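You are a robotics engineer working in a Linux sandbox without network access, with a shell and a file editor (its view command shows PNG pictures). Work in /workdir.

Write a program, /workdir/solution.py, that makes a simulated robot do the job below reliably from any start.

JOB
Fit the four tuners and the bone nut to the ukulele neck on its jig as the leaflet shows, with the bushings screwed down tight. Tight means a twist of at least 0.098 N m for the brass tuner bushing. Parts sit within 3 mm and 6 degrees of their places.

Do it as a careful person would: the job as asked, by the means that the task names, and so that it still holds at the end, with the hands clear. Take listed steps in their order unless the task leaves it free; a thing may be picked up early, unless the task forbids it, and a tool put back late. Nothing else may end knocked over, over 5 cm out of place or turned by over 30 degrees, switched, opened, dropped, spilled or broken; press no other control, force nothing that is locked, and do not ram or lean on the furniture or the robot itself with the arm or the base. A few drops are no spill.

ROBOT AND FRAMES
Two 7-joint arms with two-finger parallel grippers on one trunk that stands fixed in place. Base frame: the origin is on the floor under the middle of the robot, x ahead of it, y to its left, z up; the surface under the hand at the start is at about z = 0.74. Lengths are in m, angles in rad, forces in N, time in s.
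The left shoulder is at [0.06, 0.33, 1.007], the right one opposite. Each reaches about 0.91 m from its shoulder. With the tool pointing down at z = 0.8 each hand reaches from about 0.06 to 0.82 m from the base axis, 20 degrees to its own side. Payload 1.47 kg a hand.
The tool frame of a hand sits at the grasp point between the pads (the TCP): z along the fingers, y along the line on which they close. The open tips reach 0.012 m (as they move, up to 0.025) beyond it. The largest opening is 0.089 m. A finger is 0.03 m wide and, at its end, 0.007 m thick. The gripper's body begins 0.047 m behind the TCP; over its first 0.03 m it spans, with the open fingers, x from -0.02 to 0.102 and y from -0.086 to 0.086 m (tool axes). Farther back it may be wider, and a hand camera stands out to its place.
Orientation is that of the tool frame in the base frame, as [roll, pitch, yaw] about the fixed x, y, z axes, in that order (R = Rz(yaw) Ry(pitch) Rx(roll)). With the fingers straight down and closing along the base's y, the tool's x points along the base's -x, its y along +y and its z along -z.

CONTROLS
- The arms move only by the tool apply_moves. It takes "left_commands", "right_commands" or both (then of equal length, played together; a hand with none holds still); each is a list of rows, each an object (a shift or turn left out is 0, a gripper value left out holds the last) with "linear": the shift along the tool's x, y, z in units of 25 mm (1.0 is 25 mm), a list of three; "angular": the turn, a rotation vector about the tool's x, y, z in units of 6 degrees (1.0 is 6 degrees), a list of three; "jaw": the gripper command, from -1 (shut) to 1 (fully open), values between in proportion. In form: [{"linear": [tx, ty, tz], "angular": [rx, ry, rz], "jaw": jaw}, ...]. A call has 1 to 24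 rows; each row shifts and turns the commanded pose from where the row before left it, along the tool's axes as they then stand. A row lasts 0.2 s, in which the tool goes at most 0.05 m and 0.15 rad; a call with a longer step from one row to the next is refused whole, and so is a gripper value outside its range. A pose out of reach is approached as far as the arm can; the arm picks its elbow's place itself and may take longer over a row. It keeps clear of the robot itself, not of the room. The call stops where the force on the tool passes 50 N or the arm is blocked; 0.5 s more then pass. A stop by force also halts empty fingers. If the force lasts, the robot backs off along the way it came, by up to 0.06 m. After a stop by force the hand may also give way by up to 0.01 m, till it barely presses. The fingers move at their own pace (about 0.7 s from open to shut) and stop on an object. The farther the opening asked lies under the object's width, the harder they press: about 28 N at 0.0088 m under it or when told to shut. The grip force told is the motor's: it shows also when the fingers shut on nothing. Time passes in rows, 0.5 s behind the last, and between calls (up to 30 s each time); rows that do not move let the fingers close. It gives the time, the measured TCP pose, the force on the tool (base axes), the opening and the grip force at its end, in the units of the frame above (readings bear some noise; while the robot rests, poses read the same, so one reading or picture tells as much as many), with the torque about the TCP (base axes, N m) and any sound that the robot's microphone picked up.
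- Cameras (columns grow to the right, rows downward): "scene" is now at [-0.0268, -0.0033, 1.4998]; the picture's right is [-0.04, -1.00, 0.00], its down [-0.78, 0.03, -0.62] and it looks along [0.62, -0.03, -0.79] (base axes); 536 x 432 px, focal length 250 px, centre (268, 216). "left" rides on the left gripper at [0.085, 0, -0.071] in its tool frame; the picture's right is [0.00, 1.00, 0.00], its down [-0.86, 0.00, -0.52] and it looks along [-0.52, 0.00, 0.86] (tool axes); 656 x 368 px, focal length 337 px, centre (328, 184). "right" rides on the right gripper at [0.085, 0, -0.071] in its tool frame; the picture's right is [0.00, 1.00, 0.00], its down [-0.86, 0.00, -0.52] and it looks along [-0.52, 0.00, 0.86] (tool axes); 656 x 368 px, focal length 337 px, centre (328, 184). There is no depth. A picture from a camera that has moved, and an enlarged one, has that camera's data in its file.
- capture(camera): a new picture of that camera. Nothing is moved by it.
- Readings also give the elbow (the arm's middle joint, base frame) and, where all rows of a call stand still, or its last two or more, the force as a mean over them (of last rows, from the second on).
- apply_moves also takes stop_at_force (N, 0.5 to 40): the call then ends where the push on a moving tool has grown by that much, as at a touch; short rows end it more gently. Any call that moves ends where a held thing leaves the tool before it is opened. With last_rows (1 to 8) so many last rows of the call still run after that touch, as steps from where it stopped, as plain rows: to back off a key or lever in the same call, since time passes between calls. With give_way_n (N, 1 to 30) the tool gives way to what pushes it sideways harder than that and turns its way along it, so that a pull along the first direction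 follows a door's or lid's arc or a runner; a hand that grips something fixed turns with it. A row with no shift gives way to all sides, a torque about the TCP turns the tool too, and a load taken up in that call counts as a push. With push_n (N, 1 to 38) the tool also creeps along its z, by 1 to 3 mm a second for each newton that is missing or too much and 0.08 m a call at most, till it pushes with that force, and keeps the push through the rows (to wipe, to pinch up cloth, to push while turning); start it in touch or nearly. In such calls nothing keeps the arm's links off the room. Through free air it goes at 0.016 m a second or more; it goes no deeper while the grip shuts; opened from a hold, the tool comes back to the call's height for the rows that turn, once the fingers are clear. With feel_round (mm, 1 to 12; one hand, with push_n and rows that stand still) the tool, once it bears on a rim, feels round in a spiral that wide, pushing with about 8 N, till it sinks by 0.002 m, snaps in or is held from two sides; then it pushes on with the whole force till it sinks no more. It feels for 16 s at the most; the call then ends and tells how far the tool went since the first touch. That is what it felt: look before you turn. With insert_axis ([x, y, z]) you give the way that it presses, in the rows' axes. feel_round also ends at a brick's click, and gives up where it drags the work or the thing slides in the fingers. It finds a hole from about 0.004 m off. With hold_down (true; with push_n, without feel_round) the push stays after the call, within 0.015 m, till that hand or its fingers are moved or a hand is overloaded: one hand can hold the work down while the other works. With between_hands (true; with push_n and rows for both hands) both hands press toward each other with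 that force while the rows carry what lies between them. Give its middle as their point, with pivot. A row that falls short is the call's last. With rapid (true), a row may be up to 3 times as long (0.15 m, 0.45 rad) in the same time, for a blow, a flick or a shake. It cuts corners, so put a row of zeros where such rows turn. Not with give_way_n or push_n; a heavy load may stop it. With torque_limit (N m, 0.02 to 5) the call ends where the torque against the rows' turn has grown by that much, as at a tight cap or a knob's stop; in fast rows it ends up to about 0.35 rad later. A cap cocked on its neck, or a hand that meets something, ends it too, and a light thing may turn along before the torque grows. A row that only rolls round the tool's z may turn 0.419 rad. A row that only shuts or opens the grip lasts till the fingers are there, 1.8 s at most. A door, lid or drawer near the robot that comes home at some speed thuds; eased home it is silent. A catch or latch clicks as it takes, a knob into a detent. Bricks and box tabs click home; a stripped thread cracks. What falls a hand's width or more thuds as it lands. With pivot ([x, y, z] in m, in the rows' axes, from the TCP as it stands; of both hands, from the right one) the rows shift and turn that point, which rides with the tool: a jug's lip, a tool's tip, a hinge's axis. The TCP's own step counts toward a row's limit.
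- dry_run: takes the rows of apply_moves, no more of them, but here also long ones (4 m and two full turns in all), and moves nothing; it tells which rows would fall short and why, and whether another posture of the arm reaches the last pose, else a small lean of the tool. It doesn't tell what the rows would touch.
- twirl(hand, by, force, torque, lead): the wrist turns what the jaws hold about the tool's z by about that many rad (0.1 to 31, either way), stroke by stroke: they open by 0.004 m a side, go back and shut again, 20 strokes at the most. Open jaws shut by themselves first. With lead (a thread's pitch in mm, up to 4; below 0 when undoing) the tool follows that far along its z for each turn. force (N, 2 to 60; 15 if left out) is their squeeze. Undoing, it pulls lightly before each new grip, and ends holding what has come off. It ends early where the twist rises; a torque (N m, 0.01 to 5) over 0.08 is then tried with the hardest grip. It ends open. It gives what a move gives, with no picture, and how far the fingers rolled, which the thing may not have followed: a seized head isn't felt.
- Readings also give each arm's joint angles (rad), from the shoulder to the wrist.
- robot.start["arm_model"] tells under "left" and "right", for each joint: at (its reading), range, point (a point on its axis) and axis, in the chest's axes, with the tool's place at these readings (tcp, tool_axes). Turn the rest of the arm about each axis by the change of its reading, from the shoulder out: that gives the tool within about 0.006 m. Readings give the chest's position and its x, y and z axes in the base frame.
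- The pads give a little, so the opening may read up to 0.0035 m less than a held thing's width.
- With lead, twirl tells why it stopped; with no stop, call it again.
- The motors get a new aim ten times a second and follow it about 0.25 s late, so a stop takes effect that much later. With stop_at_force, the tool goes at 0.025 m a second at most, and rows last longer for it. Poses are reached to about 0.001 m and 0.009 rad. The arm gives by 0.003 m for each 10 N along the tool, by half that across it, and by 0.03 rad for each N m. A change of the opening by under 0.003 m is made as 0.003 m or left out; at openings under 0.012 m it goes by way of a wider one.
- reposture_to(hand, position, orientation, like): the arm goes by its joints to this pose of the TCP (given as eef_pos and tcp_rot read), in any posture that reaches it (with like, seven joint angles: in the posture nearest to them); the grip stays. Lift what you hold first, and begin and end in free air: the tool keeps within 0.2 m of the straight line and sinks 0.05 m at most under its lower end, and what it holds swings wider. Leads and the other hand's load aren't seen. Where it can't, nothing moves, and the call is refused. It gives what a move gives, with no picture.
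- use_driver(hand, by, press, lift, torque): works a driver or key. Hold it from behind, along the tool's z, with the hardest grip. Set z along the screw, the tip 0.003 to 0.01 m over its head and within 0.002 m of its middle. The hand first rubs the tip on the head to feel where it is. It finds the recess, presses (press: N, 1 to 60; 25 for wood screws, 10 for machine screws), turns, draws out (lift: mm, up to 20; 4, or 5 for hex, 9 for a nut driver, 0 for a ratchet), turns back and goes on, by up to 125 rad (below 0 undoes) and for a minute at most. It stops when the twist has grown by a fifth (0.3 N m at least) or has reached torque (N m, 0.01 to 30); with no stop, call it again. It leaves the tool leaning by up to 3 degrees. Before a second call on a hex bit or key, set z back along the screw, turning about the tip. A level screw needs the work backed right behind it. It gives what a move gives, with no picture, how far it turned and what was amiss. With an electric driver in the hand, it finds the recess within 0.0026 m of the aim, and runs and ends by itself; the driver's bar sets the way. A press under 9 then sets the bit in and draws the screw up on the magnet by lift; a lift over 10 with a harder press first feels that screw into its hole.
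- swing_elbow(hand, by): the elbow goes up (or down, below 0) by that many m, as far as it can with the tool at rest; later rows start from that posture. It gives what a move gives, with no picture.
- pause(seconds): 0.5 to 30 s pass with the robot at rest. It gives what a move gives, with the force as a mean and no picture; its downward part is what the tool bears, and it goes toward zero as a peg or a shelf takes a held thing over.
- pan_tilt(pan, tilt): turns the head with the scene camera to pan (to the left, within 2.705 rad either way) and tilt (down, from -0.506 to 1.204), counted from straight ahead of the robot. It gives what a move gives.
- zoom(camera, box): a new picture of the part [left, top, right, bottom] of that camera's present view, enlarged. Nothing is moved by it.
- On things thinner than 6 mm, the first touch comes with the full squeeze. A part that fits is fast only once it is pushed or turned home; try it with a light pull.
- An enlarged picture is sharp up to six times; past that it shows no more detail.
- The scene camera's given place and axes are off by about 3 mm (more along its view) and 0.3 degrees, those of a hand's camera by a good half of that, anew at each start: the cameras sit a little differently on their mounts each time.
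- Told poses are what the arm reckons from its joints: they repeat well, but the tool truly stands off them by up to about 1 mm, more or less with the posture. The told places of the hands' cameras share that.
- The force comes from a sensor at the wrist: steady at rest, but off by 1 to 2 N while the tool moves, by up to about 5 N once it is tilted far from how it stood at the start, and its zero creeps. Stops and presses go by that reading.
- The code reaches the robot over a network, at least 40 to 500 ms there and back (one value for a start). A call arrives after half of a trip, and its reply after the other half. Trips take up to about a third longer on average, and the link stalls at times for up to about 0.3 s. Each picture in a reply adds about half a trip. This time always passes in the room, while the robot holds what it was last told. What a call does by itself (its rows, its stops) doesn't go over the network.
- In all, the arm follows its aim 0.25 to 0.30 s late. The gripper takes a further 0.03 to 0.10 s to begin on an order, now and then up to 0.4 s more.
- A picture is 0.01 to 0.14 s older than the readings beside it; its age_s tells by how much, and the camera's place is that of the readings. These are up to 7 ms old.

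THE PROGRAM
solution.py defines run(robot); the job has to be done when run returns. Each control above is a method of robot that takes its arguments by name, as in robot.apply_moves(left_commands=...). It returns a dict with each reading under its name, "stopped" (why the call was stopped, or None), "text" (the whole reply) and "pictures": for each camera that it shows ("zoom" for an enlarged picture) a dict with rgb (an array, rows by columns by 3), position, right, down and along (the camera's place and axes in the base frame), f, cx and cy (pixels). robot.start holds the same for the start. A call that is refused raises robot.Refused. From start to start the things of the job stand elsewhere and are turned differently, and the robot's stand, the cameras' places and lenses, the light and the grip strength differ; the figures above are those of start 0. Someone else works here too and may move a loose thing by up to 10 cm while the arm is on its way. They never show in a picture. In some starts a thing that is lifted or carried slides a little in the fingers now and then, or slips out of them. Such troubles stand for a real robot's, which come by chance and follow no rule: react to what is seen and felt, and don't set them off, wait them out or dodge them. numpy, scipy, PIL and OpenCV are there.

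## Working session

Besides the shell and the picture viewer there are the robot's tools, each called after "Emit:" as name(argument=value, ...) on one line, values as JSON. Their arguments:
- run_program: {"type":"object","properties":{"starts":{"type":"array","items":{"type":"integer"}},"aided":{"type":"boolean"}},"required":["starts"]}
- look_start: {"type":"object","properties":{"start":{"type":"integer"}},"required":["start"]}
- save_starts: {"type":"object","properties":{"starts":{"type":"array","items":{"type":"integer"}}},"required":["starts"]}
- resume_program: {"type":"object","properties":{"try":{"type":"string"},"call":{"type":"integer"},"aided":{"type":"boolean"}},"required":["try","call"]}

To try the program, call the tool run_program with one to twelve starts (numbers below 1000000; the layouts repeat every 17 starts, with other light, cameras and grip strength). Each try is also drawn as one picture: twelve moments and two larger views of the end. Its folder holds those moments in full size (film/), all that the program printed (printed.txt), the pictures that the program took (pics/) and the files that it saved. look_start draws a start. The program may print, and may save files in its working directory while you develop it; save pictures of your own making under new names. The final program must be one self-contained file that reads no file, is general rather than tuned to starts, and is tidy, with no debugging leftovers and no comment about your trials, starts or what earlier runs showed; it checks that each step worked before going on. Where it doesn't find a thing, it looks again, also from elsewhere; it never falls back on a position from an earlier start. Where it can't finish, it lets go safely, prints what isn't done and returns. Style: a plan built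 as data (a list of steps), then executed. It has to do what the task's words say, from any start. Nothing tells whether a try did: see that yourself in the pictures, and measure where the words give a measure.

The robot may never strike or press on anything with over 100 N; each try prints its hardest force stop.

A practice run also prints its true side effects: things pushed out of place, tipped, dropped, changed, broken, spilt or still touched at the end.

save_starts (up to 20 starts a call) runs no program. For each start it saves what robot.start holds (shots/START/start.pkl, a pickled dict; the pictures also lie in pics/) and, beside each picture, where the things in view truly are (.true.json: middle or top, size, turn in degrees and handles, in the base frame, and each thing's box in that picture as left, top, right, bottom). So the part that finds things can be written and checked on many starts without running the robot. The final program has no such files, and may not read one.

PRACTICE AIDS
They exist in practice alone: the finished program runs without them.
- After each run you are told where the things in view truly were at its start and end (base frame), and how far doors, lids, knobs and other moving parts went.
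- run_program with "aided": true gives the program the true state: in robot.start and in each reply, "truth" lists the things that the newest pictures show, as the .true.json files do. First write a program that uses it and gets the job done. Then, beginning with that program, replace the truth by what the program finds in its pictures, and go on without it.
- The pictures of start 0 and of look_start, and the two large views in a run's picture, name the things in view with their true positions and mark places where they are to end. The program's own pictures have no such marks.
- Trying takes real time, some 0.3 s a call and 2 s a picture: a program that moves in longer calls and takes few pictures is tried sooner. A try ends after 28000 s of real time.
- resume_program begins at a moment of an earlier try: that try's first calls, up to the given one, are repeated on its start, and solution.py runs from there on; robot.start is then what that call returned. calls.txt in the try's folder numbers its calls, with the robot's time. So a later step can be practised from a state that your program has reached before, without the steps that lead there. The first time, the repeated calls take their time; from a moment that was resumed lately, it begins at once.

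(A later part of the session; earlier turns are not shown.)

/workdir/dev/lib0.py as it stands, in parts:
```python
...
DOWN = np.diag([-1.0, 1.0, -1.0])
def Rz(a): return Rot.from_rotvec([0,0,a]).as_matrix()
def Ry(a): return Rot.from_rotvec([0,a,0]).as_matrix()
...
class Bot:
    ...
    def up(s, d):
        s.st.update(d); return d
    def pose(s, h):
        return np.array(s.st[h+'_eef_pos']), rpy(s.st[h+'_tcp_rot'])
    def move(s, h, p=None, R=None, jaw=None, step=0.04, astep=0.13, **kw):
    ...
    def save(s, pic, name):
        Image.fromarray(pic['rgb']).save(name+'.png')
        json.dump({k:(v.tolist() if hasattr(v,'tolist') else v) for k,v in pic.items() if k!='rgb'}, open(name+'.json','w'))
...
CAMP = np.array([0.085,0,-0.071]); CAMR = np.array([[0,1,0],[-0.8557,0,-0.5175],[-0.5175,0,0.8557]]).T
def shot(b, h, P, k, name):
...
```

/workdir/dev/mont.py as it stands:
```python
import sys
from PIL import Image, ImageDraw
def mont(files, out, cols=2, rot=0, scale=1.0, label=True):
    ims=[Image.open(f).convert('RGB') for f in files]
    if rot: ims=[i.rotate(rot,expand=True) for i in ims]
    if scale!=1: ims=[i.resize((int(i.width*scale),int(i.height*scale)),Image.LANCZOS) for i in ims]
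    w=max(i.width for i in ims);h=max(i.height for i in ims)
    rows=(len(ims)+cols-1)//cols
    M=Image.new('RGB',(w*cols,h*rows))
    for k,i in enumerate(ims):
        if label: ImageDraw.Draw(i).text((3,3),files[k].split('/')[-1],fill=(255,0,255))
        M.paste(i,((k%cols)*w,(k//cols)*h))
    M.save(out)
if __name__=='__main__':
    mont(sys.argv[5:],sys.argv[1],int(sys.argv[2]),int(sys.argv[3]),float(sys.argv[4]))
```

View /workdir/v/a.png

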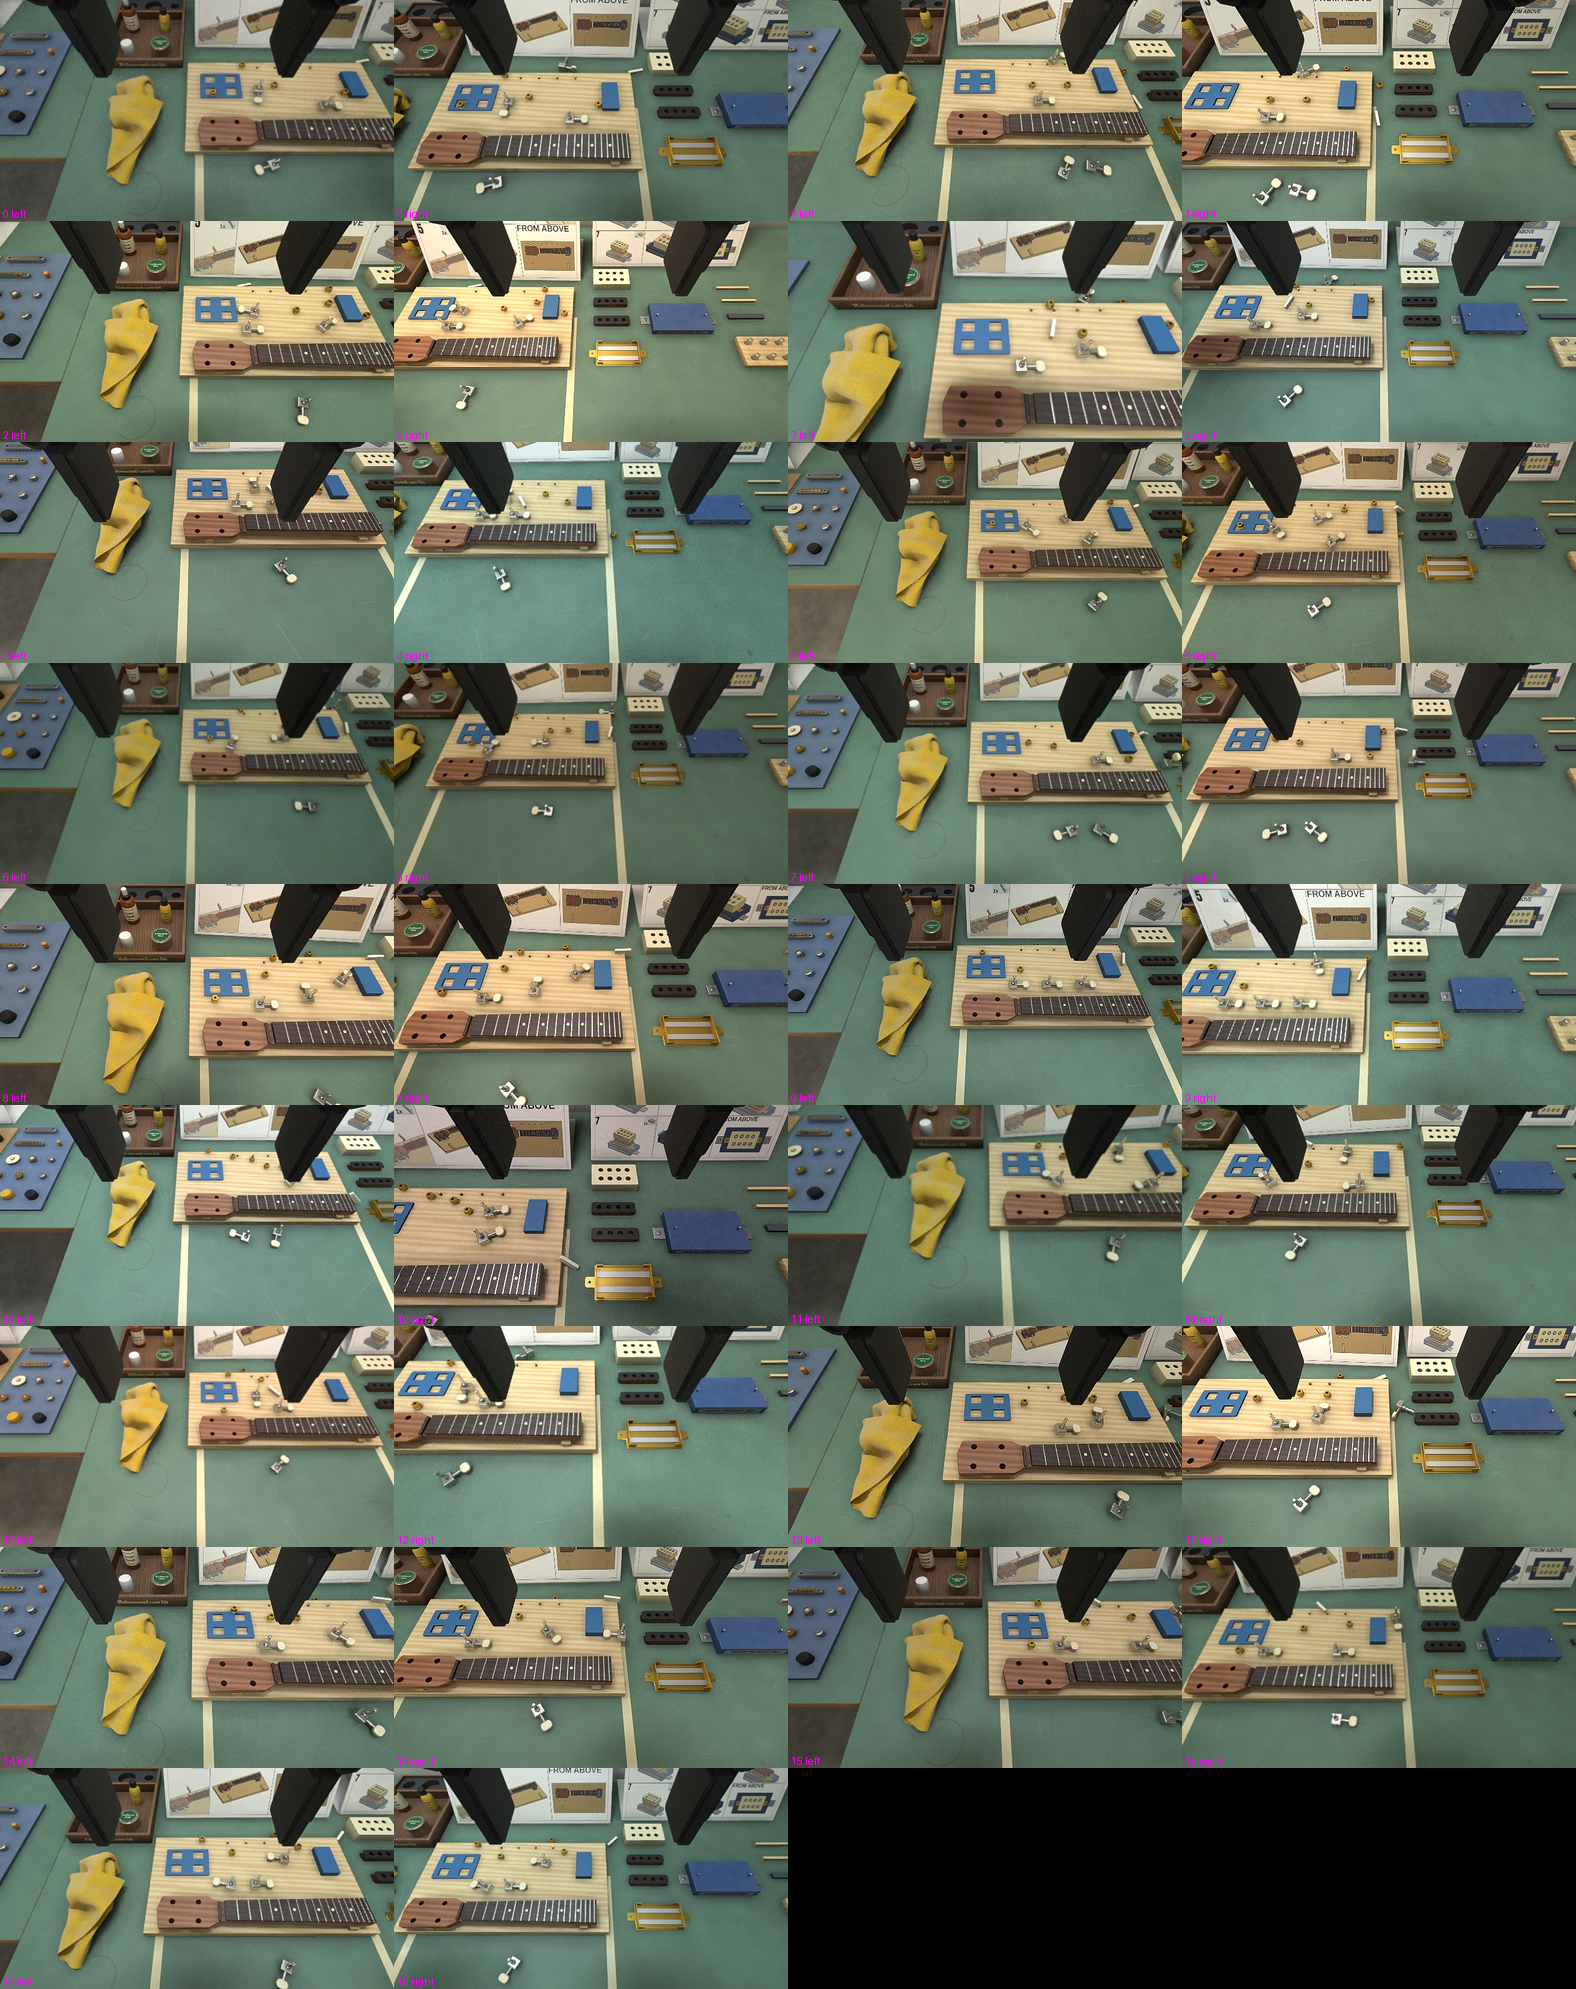

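```bash
cd /workdir; cat dev/lib0.py > solution.py; cat >> solution.py <<'E'
def run(robot):
    b = Bot(robot)
    def rep(h, p):
        a = b.pose(h)[0]; b.up(robot.pause(seconds=0.5)); c = b.pose(h)[0]
        print(h, np.round((a-p)*1000,1), np.round((c-p)*1000,1), b.st[h+'_tcp_rot'], b.st[h+'_joint angles'][6])
    b.move('right', [0.40, -0.35, 1.05], DOWN)
    d=robot.dry_run(left_commands=[{'linear':[-14,0,4]},{'linear':[-4,0,0]},{'linear':[8,0,0],'angular':[0,0,-25]}]); print({k:v for k,v in d.items()})
    d=robot.dry_run(left_commands=[{'linear':[-4,0,4]}]); print({k:v for k,v in d.items()})
    P = np.array([0.605,0.14,0.761])
    i=0
    for yaw,dz,tilt in [(0,0.10,0),(0,0.16,0),(0,0.06,0),(-0.8,0.10,0),(-1.57,0.10,0),(-2.3,0.10,0),(-3.1,0.10,0),(-3.9,0.1,0),(-4.7,0.1,0),(-3.1,0.1,0),(-1.57,0.10,0.5),(-1.57,0.1,-0.3),(0,0.1,0.5),(0,0.1,-0.3)]:
        R = Rz(yaw)@Ry(tilt)@DOWN
        p = P-R[:,2]*dz
        b.move('left', p, R); rep('left',p)
        shot(b,'left',P,2.5,f'cal{i:02d}'); i+=1
    p = P+[0,0,0.1]
    b.move('left', p, DOWN); rep('left',p)
    for k in range(3):
        b.up(robot.apply_moves(left_commands=[{'linear':[0,0,0]}])); rep('left',p)
    for k in range(4):
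        b.up(robot.apply_moves(left_commands=[{'linear':[0,0.008,0]}])); rep('left',p)
    for k in range(3):
        b.move('left', p, DOWN); rep('left',p)
    def views(h,P,name,k,lst):
        for j,(yaw,tilt) in enumerate(lst):
            R = Rz(yaw)@Ry(tilt)@DOWN
            p = np.array(P)-R[:,2]*0.075
            b.move(h, p, R); b.up(robot.pause(seconds=0.5))
            shot(b,h,P,k,f'{name}{j}')
    L=[(0,0.5),(0,-0.2),(-1.57,-0.2),(-3.1,-0.2),(-1.57,0.5)]
    views('left',[0.495,0.14,0.782],'head',2,L)
    views('left',[0.495,0.09,0.782],'slot',3.5,L[::-1])
    views('left',[0.623,0.072,0.764],'bush',6,L)
    b.move('left', [0.40, 0.35, 1.05], DOWN)
    views('right',[0.427,-0.062,0.755],'tuner',3.3,L)
    views('right',[0.597,-0.225,0.75],'tside',3.3,L[::-1])
    views('right',[0.702,-0.177,0.745],'nut',4,[(0,0.3),(0,0.0),(-1.0,0.0)])
    views('right',[0.605,-0.145,0.771],'heel',2.5,L)
    views('right',[0.495,-0.14,0.78],'tail',2.5,L[::-1])
    for i,y in enumerate((-0.15,0.0)):
        R=Ry(0.5435)@DOWN
        b.move('right', np.array([0.56,y,1.03])-R@CAMP, R); b.up(robot.pause(seconds=0.5))
        shot(b,'right',[0.56,y,0.76],1,f'top{i}')
    b.move('right', [0.45,-0.1,0.95], Rz(-1.57)@DOWN); b.up(robot.pause(seconds=0.5))
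    shot(b,'right',[0.56,y,0.76],1,f'top2')
    b.move('right', [0.5,0.0,0.95], Ry(-0.3)@DOWN); b.up(robot.pause(seconds=0.5))
    shot(b,'right',[0.56,y,0.76],1,f'top3')
E
```

```text
(no output)
```

Emit:
run_program(starts=[13])

```text
start 13: the program ran to its end; ended at 257 s after 194 calls; force stops 0; side effects: none; picture: runs/006_start13/film.png
truly, at the start (base frame, m): ukulele tuner middle [0.427, -0.062, 0.76], turned -127.0 degrees; ukulele tuner middle [0.558, -0.001, 0.778], turned -180.0 degrees; ukulele tuner middle [0.587, -0.064, 0.778], turned -108.0 degrees; ukulele tuner middle [0.597, -0.225, 0.75], turned -169.0 degrees; ukulele neck middle [0.495, 0.013, 0.777], turned -90.0 degrees; white bone nut middle [0.702, -0.177, 0.743], turned 10.0 degrees; brass tuner bushing middle [0.623, 0.072, 0.764], turned -144.0 degrees; brass tuner bushing middle [0.706, -0.087, 0.746], turned -151.0 degrees; brass tuner bushing middle [0.634, -0.07, 0.764], turned 7.0 degrees; brass tuner bushing middle [0.638, -0.013, 0.764], turned 159.0 degrees; brass baseplate middle [0.5, -0.302, 0.747], turned -90.0 degrees; polishing cloth middle [0.544, 0.33, 0.76], its own corners [[0.553, 0.29, 0.741], [0.618, 0.35, 0.741], [0.565, 0.271, 0.765], [0.422, 0.364, 0.741]], 22% lying open; tuner jig board middle [0.575, 0.012, 0.755], turned -90.0 degrees; wound coil middle [0.585, -0.292, 0.746], turned -90.0 degrees; wound coil middle [0.643, -0.292, 0.746], turned -90.0 degrees; cream pickup cover middle [0.72, -0.297, 0.752], turned -90.0 degrees
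truly, at the end (base frame, m): ukulele tuner middle [0.427, -0.062, 0.76], turned -127.0 degrees; ukulele tuner middle [0.558, -0.001, 0.778], turned -180.0 degrees; ukulele tuner middle [0.587, -0.064, 0.778], turned -108.0 degrees; ukulele tuner middle [0.597, -0.225, 0.75], turned -169.0 degrees; ukulele neck middle [0.495, 0.013, 0.777], turned -90.0 degrees; white bone nut middle [0.702, -0.177, 0.743], turned 10.0 degrees; brass tuner bushing middle [0.623, 0.072, 0.764], turned -144.0 degrees; brass tuner bushing middle [0.706, -0.087, 0.746], turned -151.0 degrees; brass tuner bushing middle [0.634, -0.07, 0.764], turned 7.0 degrees; brass tuner bushing middle [0.638, -0.013, 0.764], turned 159.0 degrees; tuner jig board middle [0.575, 0.012, 0.755], turned -90.0 degrees; polishing cloth middle [0.544, 0.33, 0.76], its own corners [[0.553, 0.29, 0.741], [0.618, 0.35, 0.741], [0.565, 0.271, 0.765], [0.422, 0.364, 0.741]], 22% lying open; ukulele neck leaflet middle [0.85, -0.015, 0.873], turned -93.0 degrees; wound coil middle [0.585, -0.292, 0.746], turned -90.0 degrees; brass baseplate middle [0.5, -0.302, 0.747], turned -90.0 degrees; wound coil middle [0.643, -0.292, 0.746], turned -90.0 degrees
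{'stopped': None, 'text': 'left hand would fall short: row 1, 2, 3 (row 1: the arm is stretched; short by 0.046 m and 0.0 rad; another posture of the arm reaches the last pose)', 'left hand would fall short': 'row 1, 2, 3 (row 1: the arm is stretched; short by 0.046 m and 0.0 rad; another posture of the arm reaches the last pose)', 'pictures': {}}
{'stopped': None, 'text': 'every row is in reach', 'every row is in reach': '', 'pictures': {}}
left [ 0.4 -0.5  0.1] [-0.1 -0.5 -0.1] [-3.142, -0.002, -3.14] -2.894
left [ 0.1  0.9 -0.3] [ 0.3  0.9 -0.5] [-3.14, 0.002, 3.135] -2.883
left [-0.2 -0.2  0.3] [-0.4 -0.2  0.6] [-3.139, 0.002, -3.14] -2.911
left [ 0.1 -1.  -0.6] [ 0.1 -1.  -0.7] [-3.142, 0.0, 2.346] -3.06
left [-0.2  0.1 -0.7] [-0.4 -0.7 -0.6] [-3.14, -0.003, 2.182] -3.065
left [-0.2  0.2 -0.6] [-0.1  1.1 -0.4] [-3.14, -0.004, 2.188] -3.058
left [-0.1  1.  -0.4] [-0.1  1.  -0.4] [-3.14, -0.004, 2.188] -3.058
left [-0.1  1.  -0.4] [-0.1  1.  -0.4] [-3.14, -0.004, 2.188] -3.058
left [ 0.3  0.7 -0.4] [ 0.2  0.7 -0.4] [-3.14, 0.002, -1.562] -0.525
left [ 0.1 -0.4 -0.3] [ 0.1 -0.5 -0.3] [-3.14, -0.002, 0.044] 1.084
left [-0.2  0.3  0.4] [-0.4  0.1  0.1] [3.141, -0.496, 1.572] 2.628
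left [-0.3 -0.5 -0.3] [ 0.3  0.  -0.1] [-3.138, 0.298, 1.572] 2.506
left [-6.2  3.5  1.3] [-6.4  4.3  0.8] [-3.06, -0.403, 2.911] 3.075
left [-0.5  0.   0.3] [-0.5  0.2  0.4] [3.141, 0.298, 3.14] 2.763
left [-0.3 -0.7 -0.5] [-0.2 -0.4 -0.1] [3.14, 0.004, -3.141] 2.887
left [-0.1 -0.4 -0.1] [-0.1 -0.5 -0.1] [3.14, 0.004, -3.141] 2.887
left [-0.1 -0.4 -0.1] [-0.1 -0.5 -0.1] [3.14, 0.004, -3.141] 2.887
left [-0.1 -0.4 -0.1] [-0.1 -0.5 -0.1] [3.14, 0.004, -3.141] 2.887
left [-0.1 -0.4 -0.1] [-0.1 -0.4 -0.1] [3.14, 0.004, -3.141] 2.887
left [-0.1 -0.5 -0.1] [-0.1 -0.5 -0.1] [3.14, 0.004, -3.141] 2.887
left [ 0.2  0.9 -0.1] [ 0.1  0.9 -0.1] [3.14, 0.004, -3.141] 2.885
left [ 0.1  0.9 -0.1] [ 0.1  0.9 -0.1] [3.14, 0.004, -3.141] 2.885
left [-0.6 -0.5 -0.4] [-0.2 -0.4 -0.2] [-3.14, -0.002, -3.142] 2.887
left [-0.2 -0.4 -0.3] [-0.2 -0.4 -0.3] [-3.14, -0.002, -3.142] 2.887
left [0.2 0.6 0.9] [0.2 0.5 0.8] [-3.14, -0.002, -3.142] 2.885
```

```bash
cd /workdir; P=runs/006_start13; python3 dev/mont.py v/a.png 2 180 1 $P/tuner[012].png $P/tside[034].png $P/bush[01].png $P/nut0.png $P/slot4.png
```

```text
(no output)
```

View /workdir/v/a.png

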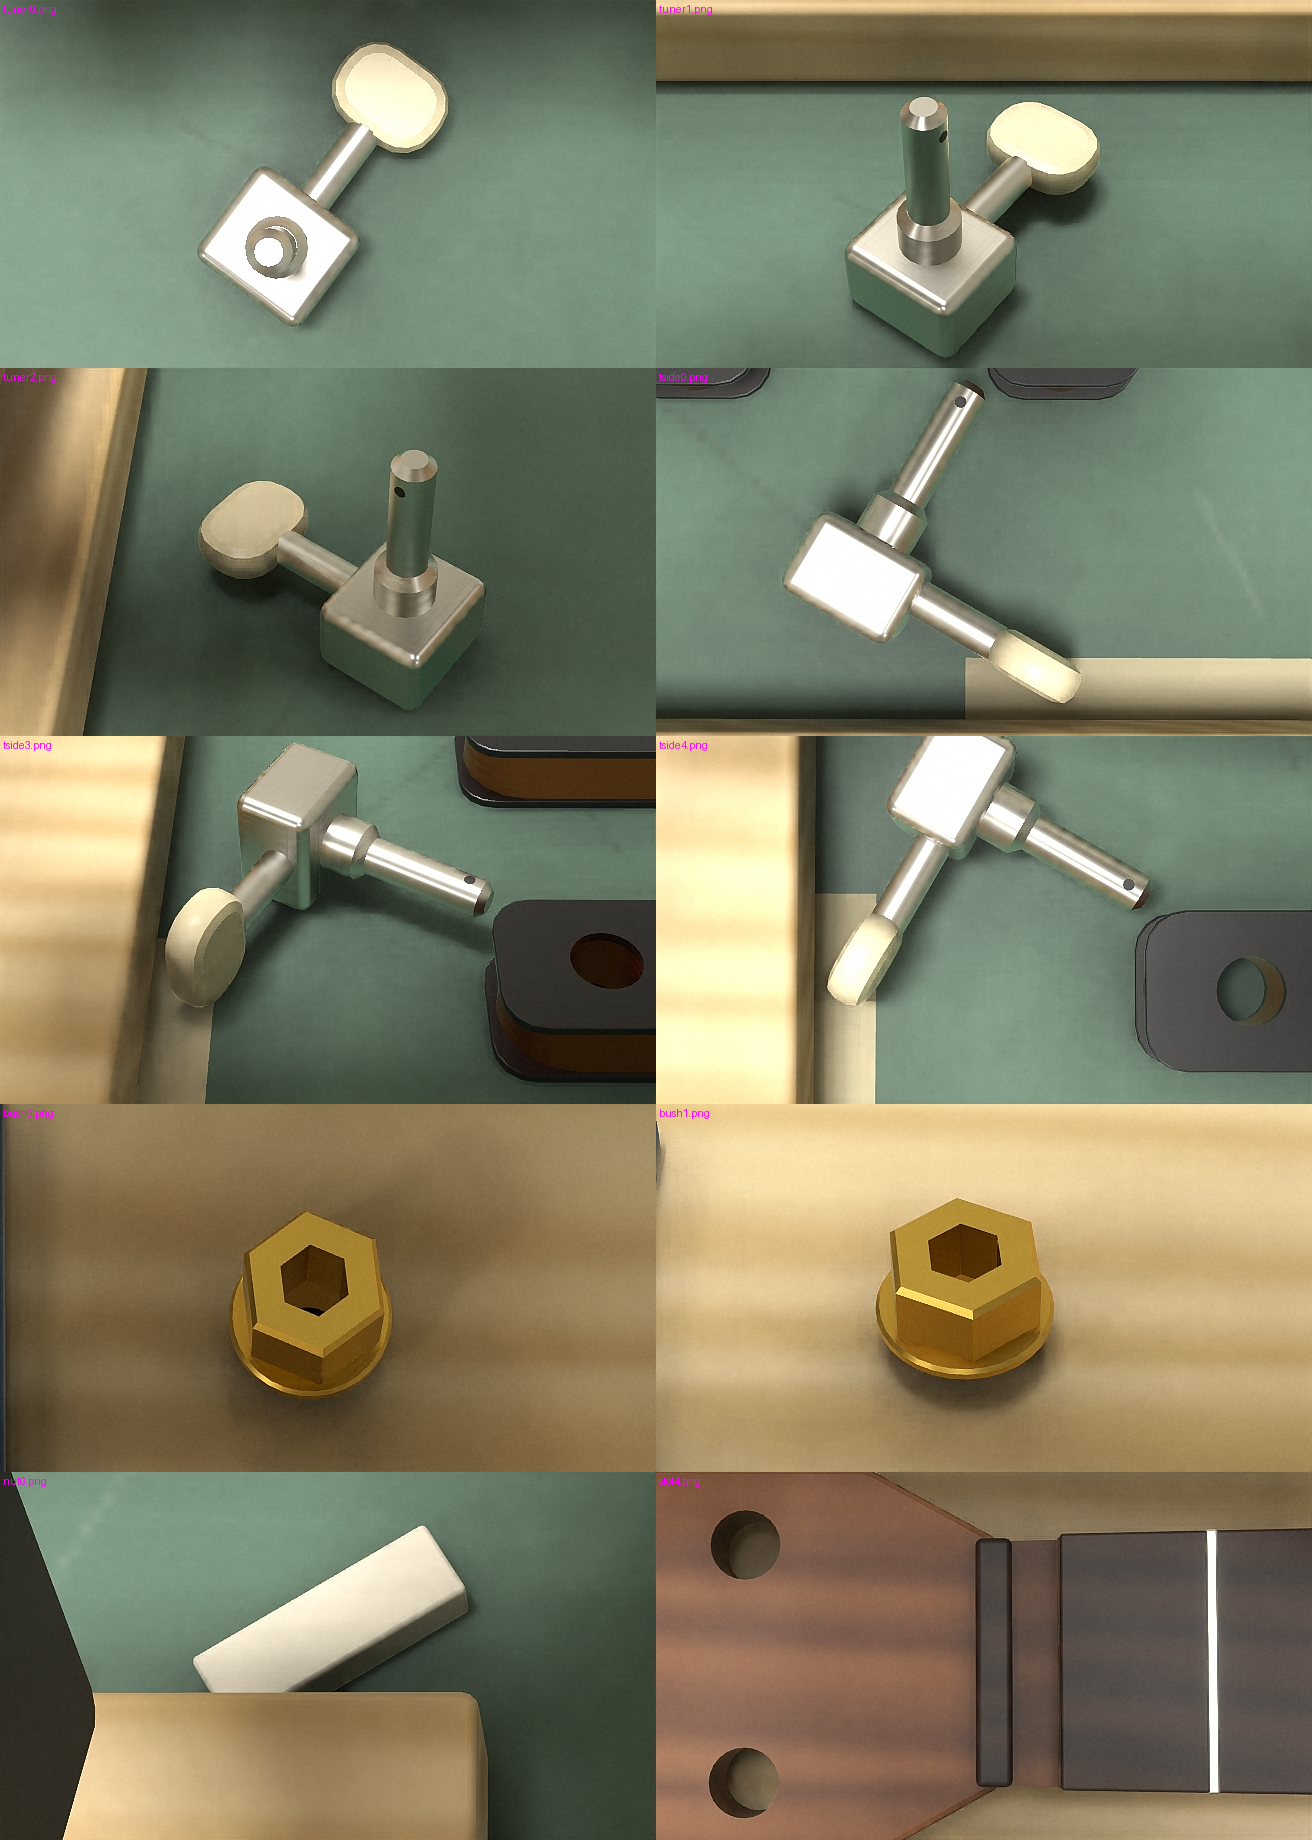

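```bash
cd /workdir; cat > dev/meas.py <<'E'
import numpy as np, cv2, json, glob
from scipy.spatial import ConvexHull
from scipy.spatial.transform import Rotation as Rot
from PIL import Image
def T(R=None,t=(0,0,0)):
    M=np.eye(4); 
    if R is not None: M[:3,:3]=R
    M[:3,3]=t; return M
def tw(x): return T(Rot.from_rotvec(x[3:6]).as_matrix(),x[:3])
def ap(M,P): return P@M[:3,:3].T+M[:3,3]
def load(f):
    j=json.load(open(f+'.json')); rgb=np.array(Image.open(f+'.png').convert('RGB'))
    R=np.array([j['right'],j['down'],j['along']]).T; u,_,v=np.linalg.svd(R); R=u@v
    return dict(name=f,rgb=rgb,cam=T(R,np.array(j['position'])*1000),f=j['f'],c=np.array([j['cx'],j['cy']])-0.5,feat={},j=j)
def pj(v,Pc): return Pc[:,:2]/Pc[:,2:]*v['f']+v['c']
def feat(v,s):
    if s not in v['feat']:
        L=np.log(cv2.GaussianBlur(v['rgb'].astype(np.float32),(0,0),s)+25)
        v['feat'][s]=np.dstack([L.mean(2),2*(L[...,0]-L[...,2]),2*(L[...,1]-(L[...,0]+L[...,2])/2)])
    return v['feat'][s]
def loft(rings):
    """rings: list of (n,3) ccw seen from the top; returns A,B,n1,n2,planes"""
    rings=[np.asarray(r,float) for r in rings]; n=len(rings[0]); c=np.vstack(rings).mean(0)
    def nrm(a,b,d):
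        k=np.cross(b-a,d-a); k/=np.linalg.norm(k,axis=-1,keepdims=True)
        return k*np.sign(((a-c)*k).sum(-1,keepdims=True))
    side=[nrm(a,np.roll(a,-1,0),b) for a,b in zip(rings,rings[1:])]
    cap=[np.tile(nrm(r[0],r[n//3],r[2*n//3]),(n,1)) for r in (rings[0],rings[-1])]
    fs=[cap[0]]+side+[cap[1]]
    A=[];B=[];N1=[];N2=[]
    for i,r in enumerate(rings):
        A+=[r];B+=[np.roll(r,-1,0)];N1+=[fs[i]];N2+=[fs[i+1]]
    for i,s in enumerate(side):
        A+=[rings[i]];B+=[rings[i+1]];N1+=[s];N2+=[np.roll(s,1,0)]
    pl=[np.c_[s,-(s*r).sum(1)] for s,r in zip(side,rings)]+[np.r_[cap[0][0],-cap[0][0]@rings[0][0]][None],np.r_[cap[1][0],-cap[1][0]@rings[-1][0]][None]]
    return np.vstack(A),np.vstack(B),np.vstack(N1),np.vstack(N2),np.vstack(pl)
def circ(r,z,n=24,c=(0,0)):
    a=np.arange(n)*2*np.pi/n; return np.c_[c[0]+r*np.cos(a),c[1]+r*np.sin(a),np.full(n,z)]
def rrect(w,h,r,z,c=(0,0),k=4):
    P=[]
    for q,(sx,sy) in enumerate([(1,1),(-1,1),(-1,-1),(1,-1)]):
        if r==0: P.append([c[0]+sx*w/2,c[1]+sy*h/2,z]); continue
        for a in (q+np.linspace(0,1,k))*np.pi/2: P.append([c[0]+sx*(w/2-r)+r*np.cos(a),c[1]+sy*(h/2-r)+r*np.sin(a),z])
    return np.array(P)
def rim(ring,inward=True):
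    ring=np.asarray(ring,float); B=np.roll(ring,-1,0); n=np.tile([0,0,1.],(len(ring),1))
    return ring,B,n,-n,None
def samples(parts,cnt=None,step=0.8):
    A,B,N1,N2=[np.vstack([p[i] for p in parts]) for i in range(4)]
    if cnt is None: cnt=np.maximum(1,np.round(np.linalg.norm(B-A,axis=1)/step)).astype(int)
    i=np.repeat(np.arange(len(A)),cnt); s=np.concatenate([(np.arange(k)+.5)/k for k in cnt])
    D=B-A; 
    return A[i]+D[i]*s[:,None],(D/np.linalg.norm(D,axis=1,keepdims=True))[i],N1[i],N2[i],cnt
def visible(parts,P,N1,N2,eye,crease=40):
    V=eye-P; a=(V*N1).sum(1)>0; b=(V*N2).sum(1)>0
    ok=(a!=b)|((a|b)&((N1*N2).sum(1)<np.cos(np.radians(crease))))
    for p in parts:
        if p[4] is None: continue
        d0=P@p[4][:,:3].T+p[4][:,3]+0.1; dv=V@p[4][:,:3].T
        t=-d0/np.where(abs(dv)<1e-9,1e-9,dv)
        lo=np.where(dv<0,t,0).max(1).clip(0); hi=np.where(dv>=0,t,1).min(1)
        ok&=~(lo<hi)
    return ok
def edges(v,uv,n,rad):
    s=max(0.8,round(rad/5,1)); F=feat(v,s); st=s*0.7; k=int(rad/st)+2; d=np.arange(-k,k+1)*st
    t=n[:,::-1]*[1,-1]; pr=0
    for o in (-1.5,0,1.5):
        q=(uv[:,None]+n[:,None]*d[None,:,None]+t[:,None]*o*s).astype(np.float32)
        pr=pr+cv2.remap(F,q[...,0],q[...,1],cv2.INTER_LINEAR,borderMode=cv2.BORDER_REPLICATE)/3
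    g=np.linalg.norm(pr[:,2:]-pr[:,:-2],axis=2); d=d[1:-1]
    pk=(g[:,1:-1]>=g[:,2:])&(g[:,1:-1]>g[:,:-2])
    sc=pk*g[:,1:-1]/(g[:,1:-1]+0.15)*np.exp(-.5*(d[1:-1]/(rad*.6))**2)
    i=sc.argmax(1)+1; r=np.arange(len(i)); a,b,c=g[r,i-1],g[r,i],g[r,i+1]
    off=d[i]+st*.5*(a-c)/np.minimum(a-2*b+c,-1e-6)*(sc.max(1)>0)
    return off,(sc.max(1)>0)*b**2/(b**2+.08**2)
def fit(views,model,place,x0,sig,rads=(2.5,2,1.5,1,1,.7,.7,.5,.5,.4,.4),step=.8,crease=40):
    """model(x)->parts ; place(x,v)->model to camera"""
    keys=list(x0); x=dict(x0); cnt=samples(model(x),step=step)[4]
    free=[k for k in keys if sig.get(k,0)>0]
    for rad in rads:
        parts=model(x); P,D,N1,N2,_=samples(parts,cnt)
        pert=[]
        for k in free:
            y=dict(x); h=sig[k]*1e-3; y[k]+=h; pert.append((y,h,samples(model(y),cnt)[0]))
        Js=[];rs=[];ws=[]
        for v in views:
            M=place(x,v); ok=visible(parts,P,N1,N2,np.linalg.inv(M)[:3,3],crease)
            uv=pj(v,ap(M,P)); ok&=(uv>3).all(1)&(uv<[652,364]).all(1)
            uv=uv[ok]; v['uv']=uv
            if ok.sum()<5: v['res']=(0,0); continue
            t=pj(v,ap(M,P[ok]+D[ok]*.1))-uv; t/=np.linalg.norm(t,axis=1,keepdims=True); n=t[:,::-1]*[1,-1]
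            sc=v['f']/ap(M,P[ok])[:,2].mean()
            off,w=edges(v,uv,n,max(1.5,rad*sc))
            w=w/(1+(off/sc/(rad*.4))**2)
            Js.append(np.array([((pj(v,ap(place(y,v),Q[ok]))-uv)*n).sum(1)/h for y,h,Q in pert]).T/sc); rs.append(off/sc); ws.append(w)
            v['res']=(round(float(np.sqrt((w*(off/sc)**2).sum()/w.sum())),3),round(float(w.mean()),2))
        J=np.vstack(Js);r=np.concatenate(rs);w=np.concatenate(ws)/0.5**2
        Pm=np.diag([1/sig[k]**2 for k in free])
        dx=np.linalg.solve(J.T@(J*w[:,None])+Pm,J.T@(w*r)-Pm@np.array([x[k]-x0[k] for k in free]))
        for k,d in zip(free,dx): x[k]+=d
    return x
def show(views,out,cols=2,scale=1):
    ims=[]
    for v in views:
        im=cv2.resize(v['rgb'],None,fx=scale,fy=scale,interpolation=cv2.INTER_AREA if scale<1 else cv2.INTER_CUBIC)
        for u in v['uv']: 
            a,b=np.round((u+.5)*scale-.5).astype(int); im[b:b+1,a:a+1]=(255,0,255) 
            im[b:b+2,a:a+2]=(255,0,255) 
        ims.append(im)
    while len(ims)%cols: ims.append(ims[0]*0)
    Image.fromarray(np.vstack([np.hstack(ims[i:i+cols]) for i in range(0,len(ims),cols)])).save(out)
def pr(x): print({k:round(float(v),4 if abs(v)<.1 else 2) for k,v in x.items()})
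def six(x,p): return tw([x.get(p+k,0) for k in ('x','y','z','a','b','c')])
E
cat > dev/m1.py <<'E'
from meas import *
P='runs/006_start13/'
V=[load(P+f'cal{i:02d}') for i in range(14)]
def model(x):
    z=0
    parts=[rim(rrect(x['W'],x['H'],x['r'],z,(0,x['oy'])))]
    for sx in (-1,1):
        for sy in (-1,1): parts.append(rim(rrect(x['pw'],x['ph'],0,z,(sx*x['dx']/2,sy*x['dy']/2))))
    return parts
def place(x,v): return np.linalg.inv(v['cam']@six(x,'c'))@six(x,'o')
x0=dict(ox=605,oy=0,oz=761,W=66,H=76,r=3,pw=19.5,ph=19.5,dx=32,dy=38)
for v in V[:1]:
    hsv=v['rgb'].astype(float); m=(hsv[...,2]>hsv[...,0]*1.3).astype(np.uint8)
    cs,h=cv2.findContours(m,cv2.RETR_CCOMP,cv2.CHAIN_APPROX_NONE)
    for c in cs:
        if cv2.contourArea(c)<500: continue
        d=np.c_[(c[:,0]-v['c'])/v['f'],np.ones(len(c))]@v['cam'][:3,:3].T; Q=v['cam'][:3,3]+d*((761-v['cam'][2,3])/d[:,2:])
        print(Q.min(0).round(1),Q.max(0).round(1))
E
PYTHONPATH=dev python3 dev/m1.py
```

```text
Traceback (most recent call last):
  File "/workdir/dev/m1.py", line 1, in <module>
    from meas import *
  File "/workdir/dev/meas.py", line 1, in <module>
    import numpy as np, cv2, json, glob
ModuleNotFoundError: No module named 'cv2'
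```

```bash
cd /workdir; echo $PYTHONPATH; python3 dev/m1.py
```

```text
[578.8 103.6 761. ] [645.9 193.8 761. ]
[620.5 160.7 761. ] [639.1 181.9 761. ]
[620.5 115.6 761. ] [639.2 136.9 761. ]
[586.3 160.7 761. ] [603.9 181.8 761. ]
[586.2 115.5 761. ] [604.3 136.7 761. ]
```

```bash
cd /workdir; cat > dev/m1.py <<'E'
from meas import *
import pickle
P='runs/006_start13/'
V=[load(P+f'cal{i:02d}') for i in range(14)]
def model(x):
    z=0
    parts=[rim(rrect(x['W'],x['H'],x['r'],z,(0,x['ey'])))]
    for sx in (-1,1):
        for sy in (-1,1): parts.append(rim(rrect(x['pw'],x['ph'],0,z,(sx*x['dx']/2,sy*x['dy']/2))))
    return parts
def place(x,v): return np.linalg.inv(v['cam']@six(x,'c'))@six(x,'o')
x0=dict(ox=612.5,oy=148.7,oz=761,oc=0,W=66,H=90,r=3,pw=19.5,ph=21.3,dx=34,dy=45,ey=0,cx=0,cy=0,cz=0,ca=0,cb=0,cc=0)
sig=dict(ox=5,oy=5,oz=5,oc=.05,W=3,H=3,r=2,pw=2,ph=2,dx=2,dy=2,ey=2,cx=2,cy=2,cz=2,ca=.004,cb=.004,cc=.004)
x=fit(V,model,place,x0,sig,rads=(4,4,3,3,2.5,2,1.5,1,1,.8,.8))
pr(x); print([v['res'] for v in V])
pickle.dump(x,open('dev/x13left.pkl','wb'))
for v in V:
    y=fit([v],model,place,x,dict(ox=3,oy=3,oz=3,oc=.03),rads=(1.5,1,.7,.5,.5))
    print(v['name'][-5:],np.round([y[k]-x[k] for k in ('ox','oy','oz')],2),round(np.degrees(y['oc']-x['oc']),2),v['res'],v['j']['state']['left_joint angles'])
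show([V[i] for i in (0,8,9,11)],'v/a.png')
E
python3 dev/m1.py
```

```text
{'ox': 614.41, 'oy': 148.97, 'oz': 761.45, 'oc': 0.0135, 'W': 68.71, 'H': 92.69, 'r': 3.17, 'pw': 19.25, 'ph': 21.2, 'dx': 35.42, 'dy': 46.37, 'ey': 0.0171, 'cx': -0.56, 'cy': -0.38, 'cz': -4.91, 'ca': -0.0094, 'cb': 0.0038, 'cc': -0.0112}
[(0.212, 0.61), (0.205, 0.69), (0.197, 0.66), (0.14, 0.81), (0.333, 0.46), (0.193, 0.71), (0.174, 0.75), (0.178, 0.74), (0.219, 0.66), (0.214, 0.67), (0.114, 0.87), (0.236, 0.63), (0.123, 0.85), (0.225, 0.65)]
cal00 [-0.02  0.13 -0.56] 0.02 (0.076, 0.76) [0.548, 0.478, -0.248, 1.728, 0.14, 0.955, -2.894]
cal01 [ 0.33 -0.03 -1.08] 0.0 (0.074, 0.74) [0.539, 0.405, -0.244, 1.658, 0.108, 1.091, -2.883]
cal02 [-0.36 -0.14  0.04] 0.0 (0.081, 0.79) [0.55, 0.534, -0.246, 1.766, 0.166, 0.859, -2.911]
cal03 [-0.11  0.08  0.24] -0.05 (0.122, 0.7) [-0.571, 0.923, 1.243, 1.669, -0.92, 1.251, -3.06]
cal04 [ 0.22 -0.05  0.67] 0.02 (0.103, 0.77) [-0.595, 1.539, 1.796, 1.623, -1.524, 1.799, -3.065]
cal05 [-0.15 -0.01  0.65] -0.01 (0.105, 0.76) [-0.59, 1.58, 1.833, 1.627, -1.562, 1.836, -3.058]
cal06 [-0.13  0.02  0.58] -0.01 (0.103, 0.76) [-0.59, 1.58, 1.833, 1.627, -1.562, 1.836, -3.058]
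cal07 [-0.12  0.01  0.59] -0.01 (0.103, 0.77) [-0.59, 1.58, 1.833, 1.627, -1.562, 1.836, -3.058]
cal08 [ 0.18  0.3  -0.3 ] -0.03 (0.112, 0.67) [-0.593, 1.576, 1.829, 1.63, -1.562, 1.829, -0.525]
cal09 [0.08 0.36 0.12] 0.02 (0.069, 0.86) [-0.59, 1.571, 1.826, 1.627, -1.557, 1.826, 1.084]
cal10 [-0.09  0.09 -0.12] -0.02 (0.061, 0.9) [-0.105, 1.407, 1.604, 1.225, -1.665, 2.1, 2.628]
cal11 [ 0.32 -0.73 -0.5 ] -0.06 (0.104, 0.77) [-0.815, 1.738, 1.873, 1.756, -1.499, 1.66, 2.506]
cal12 [ 0.03  0.14 -0.17] 0.07 (0.058, 0.89) [0.398, 1.281, -0.719, 0.401, 0.733, 1.96, 3.075]
cal13 [ 0.05  0.32 -0.32] 0.09 (0.077, 0.84) [1.639, 1.038, -1.464, 2.066, 1.248, 0.963, 2.763]
```

View /workdir/v/a.png

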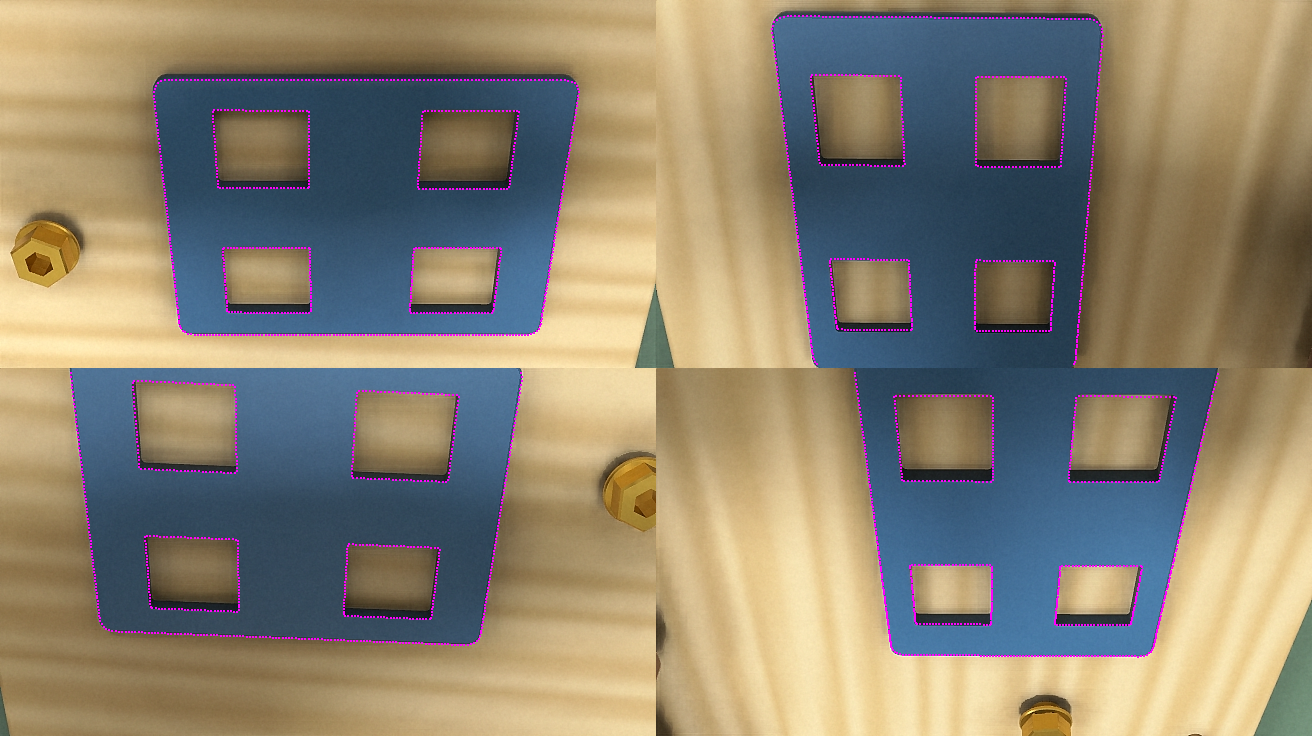

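```bash
cd /workdir; python3 - <<'E'
import re
s=open('dev/meas.py').read()
s=s.replace("def pj(v,Pc): return Pc[:,:2]/Pc[:,2:]*v['f']+v['c']","""def pj(v,Pc,x={}):
    q=Pc[:,:2]/Pc[:,2:]
    return q*(1+x.get('fs',0)+x.get('k1',0)*(q*q).sum(1,keepdims=True))*v['f']+v['c']""")
s=s.replace("uv=pj(v,ap(M,P));","uv=pj(v,ap(M,P),x);").replace("D[ok]*.1))-uv","D[ok]*.1),x)-uv").replace("ap(place(y,v),Q[ok]))","ap(place(y,v),Q[ok]),y)")
s+='''
def wall(ring,h,hole):
    """outline of a slab: top edge where the wall is hidden, foot where it shows"""
    ring=np.asarray(ring,float); B=np.roll(ring,-1,0); d=B-ring; n=np.c_[d[:,1],-d[:,0],0*d[:,0]]; n/=np.linalg.norm(n,axis=1,keepdims=True)
    if hole: n=-n
    up=np.tile([0,0,1.],(len(ring),1)); dz=[0,0,-h]
    return np.vstack([ring,ring+dz]),np.vstack([B,B+dz]),np.vstack([n,n]),np.vstack([up,-up]),None
'''
open('dev/meas.py','w').write(s)
E
cat > dev/m1.py <<'E'
from meas import *
import pickle
P='runs/006_start13/'
V=[load(P+f'cal{i:02d}') for i in range(14)]
def model(x):
    z=0
    parts=[wall(rrect(x['W'],x['H'],x['r'],z,(0,x['ey'])),x['h'],False)]
    for sx in (-1,1):
        for sy in (-1,1): parts.append(wall(rrect(x['pw'],x['ph'],0,z,(sx*x['dx']/2,sy*x['dy']/2)),x['h'],True))
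    return parts
def place(x,v): return np.linalg.inv(v['cam']@six(x,'c'))@six(x,'o')
x0=dict(ox=612.5,oy=148.7,oz=761,oc=0,W=68,H=92,r=3,pw=19.5,ph=21.3,dx=35,dy=46,ey=0,cx=0,cy=0,cz=0,ca=0,cb=0,cc=0,h=3,fs=0,k1=0,oa=0,ob=0)
sig=dict(ox=5,oy=5,oz=5,oc=.05,W=3,H=3,r=2,pw=2,ph=2,dx=2,dy=2,ey=2,cx=2,cy=2,cz=2,ca=.004,cb=.004,cc=.004,h=1)
for extra in ({},dict(fs=.02),dict(fs=.02,k1=.03),dict(fs=.02,k1=.03,oa=.02,ob=.02)):
    x=fit(V,model,place,x0,{**sig,**extra},rads=(4,4,3,3,2.5,2,1.5,1,1,.8,.8),crease=120)
    pr(x); print([v['res'][0] for v in V])
pickle.dump(x,open('dev/x13left.pkl','wb'))
for v in V:
    y=fit([v],model,place,x,dict(ox=3,oy=3,oz=3,oc=.03),rads=(1.5,1,.7,.5,.5),crease=120)
    print(v['name'][-5:],np.round([y[k]-x[k] for k in ('ox','oy','oz')],2),round(np.degrees(y['oc']-x['oc']),2),v['res'])
E
python3 dev/m1.py
```

```text
{'ox': 614.52, 'oy': 149.02, 'oz': 761.76, 'oc': 0.0148, 'W': 68.83, 'H': 93.09, 'r': 2.75, 'pw': 19.7, 'ph': 21.71, 'dx': 35.79, 'dy': 46.98, 'ey': 0.0433, 'cx': -0.78, 'cy': -0.76, 'cz': -6.56, 'ca': -0.0117, 'cb': 0.0048, 'cc': -0.0117, 'h': 3.98, 'fs': 0.0, 'k1': 0.0, 'oa': 0.0, 'ob': 0.0}
[0.24, 0.18, 0.241, 0.099, 0.355, 0.17, 0.152, 0.157, 0.207, 0.202, 0.169, 0.137, 0.141, 0.271]
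{'ox': 614.52, 'oy': 149.02, 'oz': 761.76, 'oc': 0.0148, 'W': 68.82, 'H': 93.08, 'r': 2.75, 'pw': 19.7, 'ph': 21.71, 'dx': 35.79, 'dy': 46.98, 'ey': 0.0439, 'cx': -0.78, 'cy': -0.75, 'cz': -6.61, 'ca': -0.0117, 'cb': 0.0048, 'cc': -0.0118, 'h': 3.97, 'fs': 0.0003, 'k1': 0.0, 'oa': 0.0, 'ob': 0.0}
[0.241, 0.18, 0.241, 0.099, 0.355, 0.17, 0.152, 0.158, 0.207, 0.202, 0.169, 0.137, 0.141, 0.271]
{'ox': 614.55, 'oy': 149.01, 'oz': 761.79, 'oc': 0.0139, 'W': 68.87, 'H': 93.25, 'r': 2.55, 'pw': 19.73, 'ph': 21.74, 'dx': 35.8, 'dy': 47.0, 'ey': 0.1, 'cx': -0.69, 'cy': -1.11, 'cz': -5.69, 'ca': -0.0138, 'cb': 0.0043, 'cc': -0.0108, 'h': 3.98, 'fs': -0.0022, 'k1': -0.0453, 'oa': 0.0, 'ob': 0.0}
[0.239, 0.145, 0.249, 0.109, 0.35, 0.17, 0.153, 0.158, 0.201, 0.202, 0.162, 0.144, 0.131, 0.254]
{'ox': 614.55, 'oy': 149.03, 'oz': 761.78, 'oc': 0.0141, 'W': 68.93, 'H': 93.31, 'r': 2.55, 'pw': 19.75, 'ph': 21.74, 'dx': 35.83, 'dy': 47.01, 'ey': 0.13, 'cx': -0.73, 'cy': -1.3, 'cz': -5.42, 'ca': -0.0147, 'cb': 0.0045, 'cc': -0.0114, 'h': 3.98, 'fs': -0.0042, 'k1': -0.0459, 'oa': -0.0035, 'ob': -0.0002}
[0.233, 0.139, 0.249, 0.105, 0.346, 0.168, 0.151, 0.156, 0.197, 0.213, 0.163, 0.135, 0.133, 0.25]
cal00 [-0.2   0.07 -0.36] -0.03 (0.067, 0.86)
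cal01 [ 0.2  -0.05 -0.77] -0.04 (0.076, 0.85)
cal02 [-0.75 -0.19  0.46] -0.12 (0.084, 0.81)
cal03 [ 0.13 -0.04 -0.27] 0.03 (0.081, 0.82)
cal04 [ 0.44 -0.22  0.12] 0.04 (0.07, 0.85)
cal05 [ 0.07 -0.24  0.05] -0.0 (0.067, 0.86)
cal06 [ 0.11 -0.21 -0.02] 0.0 (0.068, 0.86)
cal07 [ 0.11 -0.22 -0.02] 0.0 (0.068, 0.86)
cal08 [0.12 0.03 0.58] -0.06 (0.11, 0.73)
cal09 [0.21 0.36 0.37] 0.06 (0.067, 0.86)
cal10 [-0.19  0.13  0.7 ] -0.05 (0.068, 0.87)
cal11 [ 0.17 -0.21 -0.19] -0.03 (0.078, 0.82)
cal12 [-0.1   0.14  0.25] 0.04 (0.076, 0.85)
cal13 [-0.27  0.24 -0.15] -0.01 (0.082, 0.82)
```

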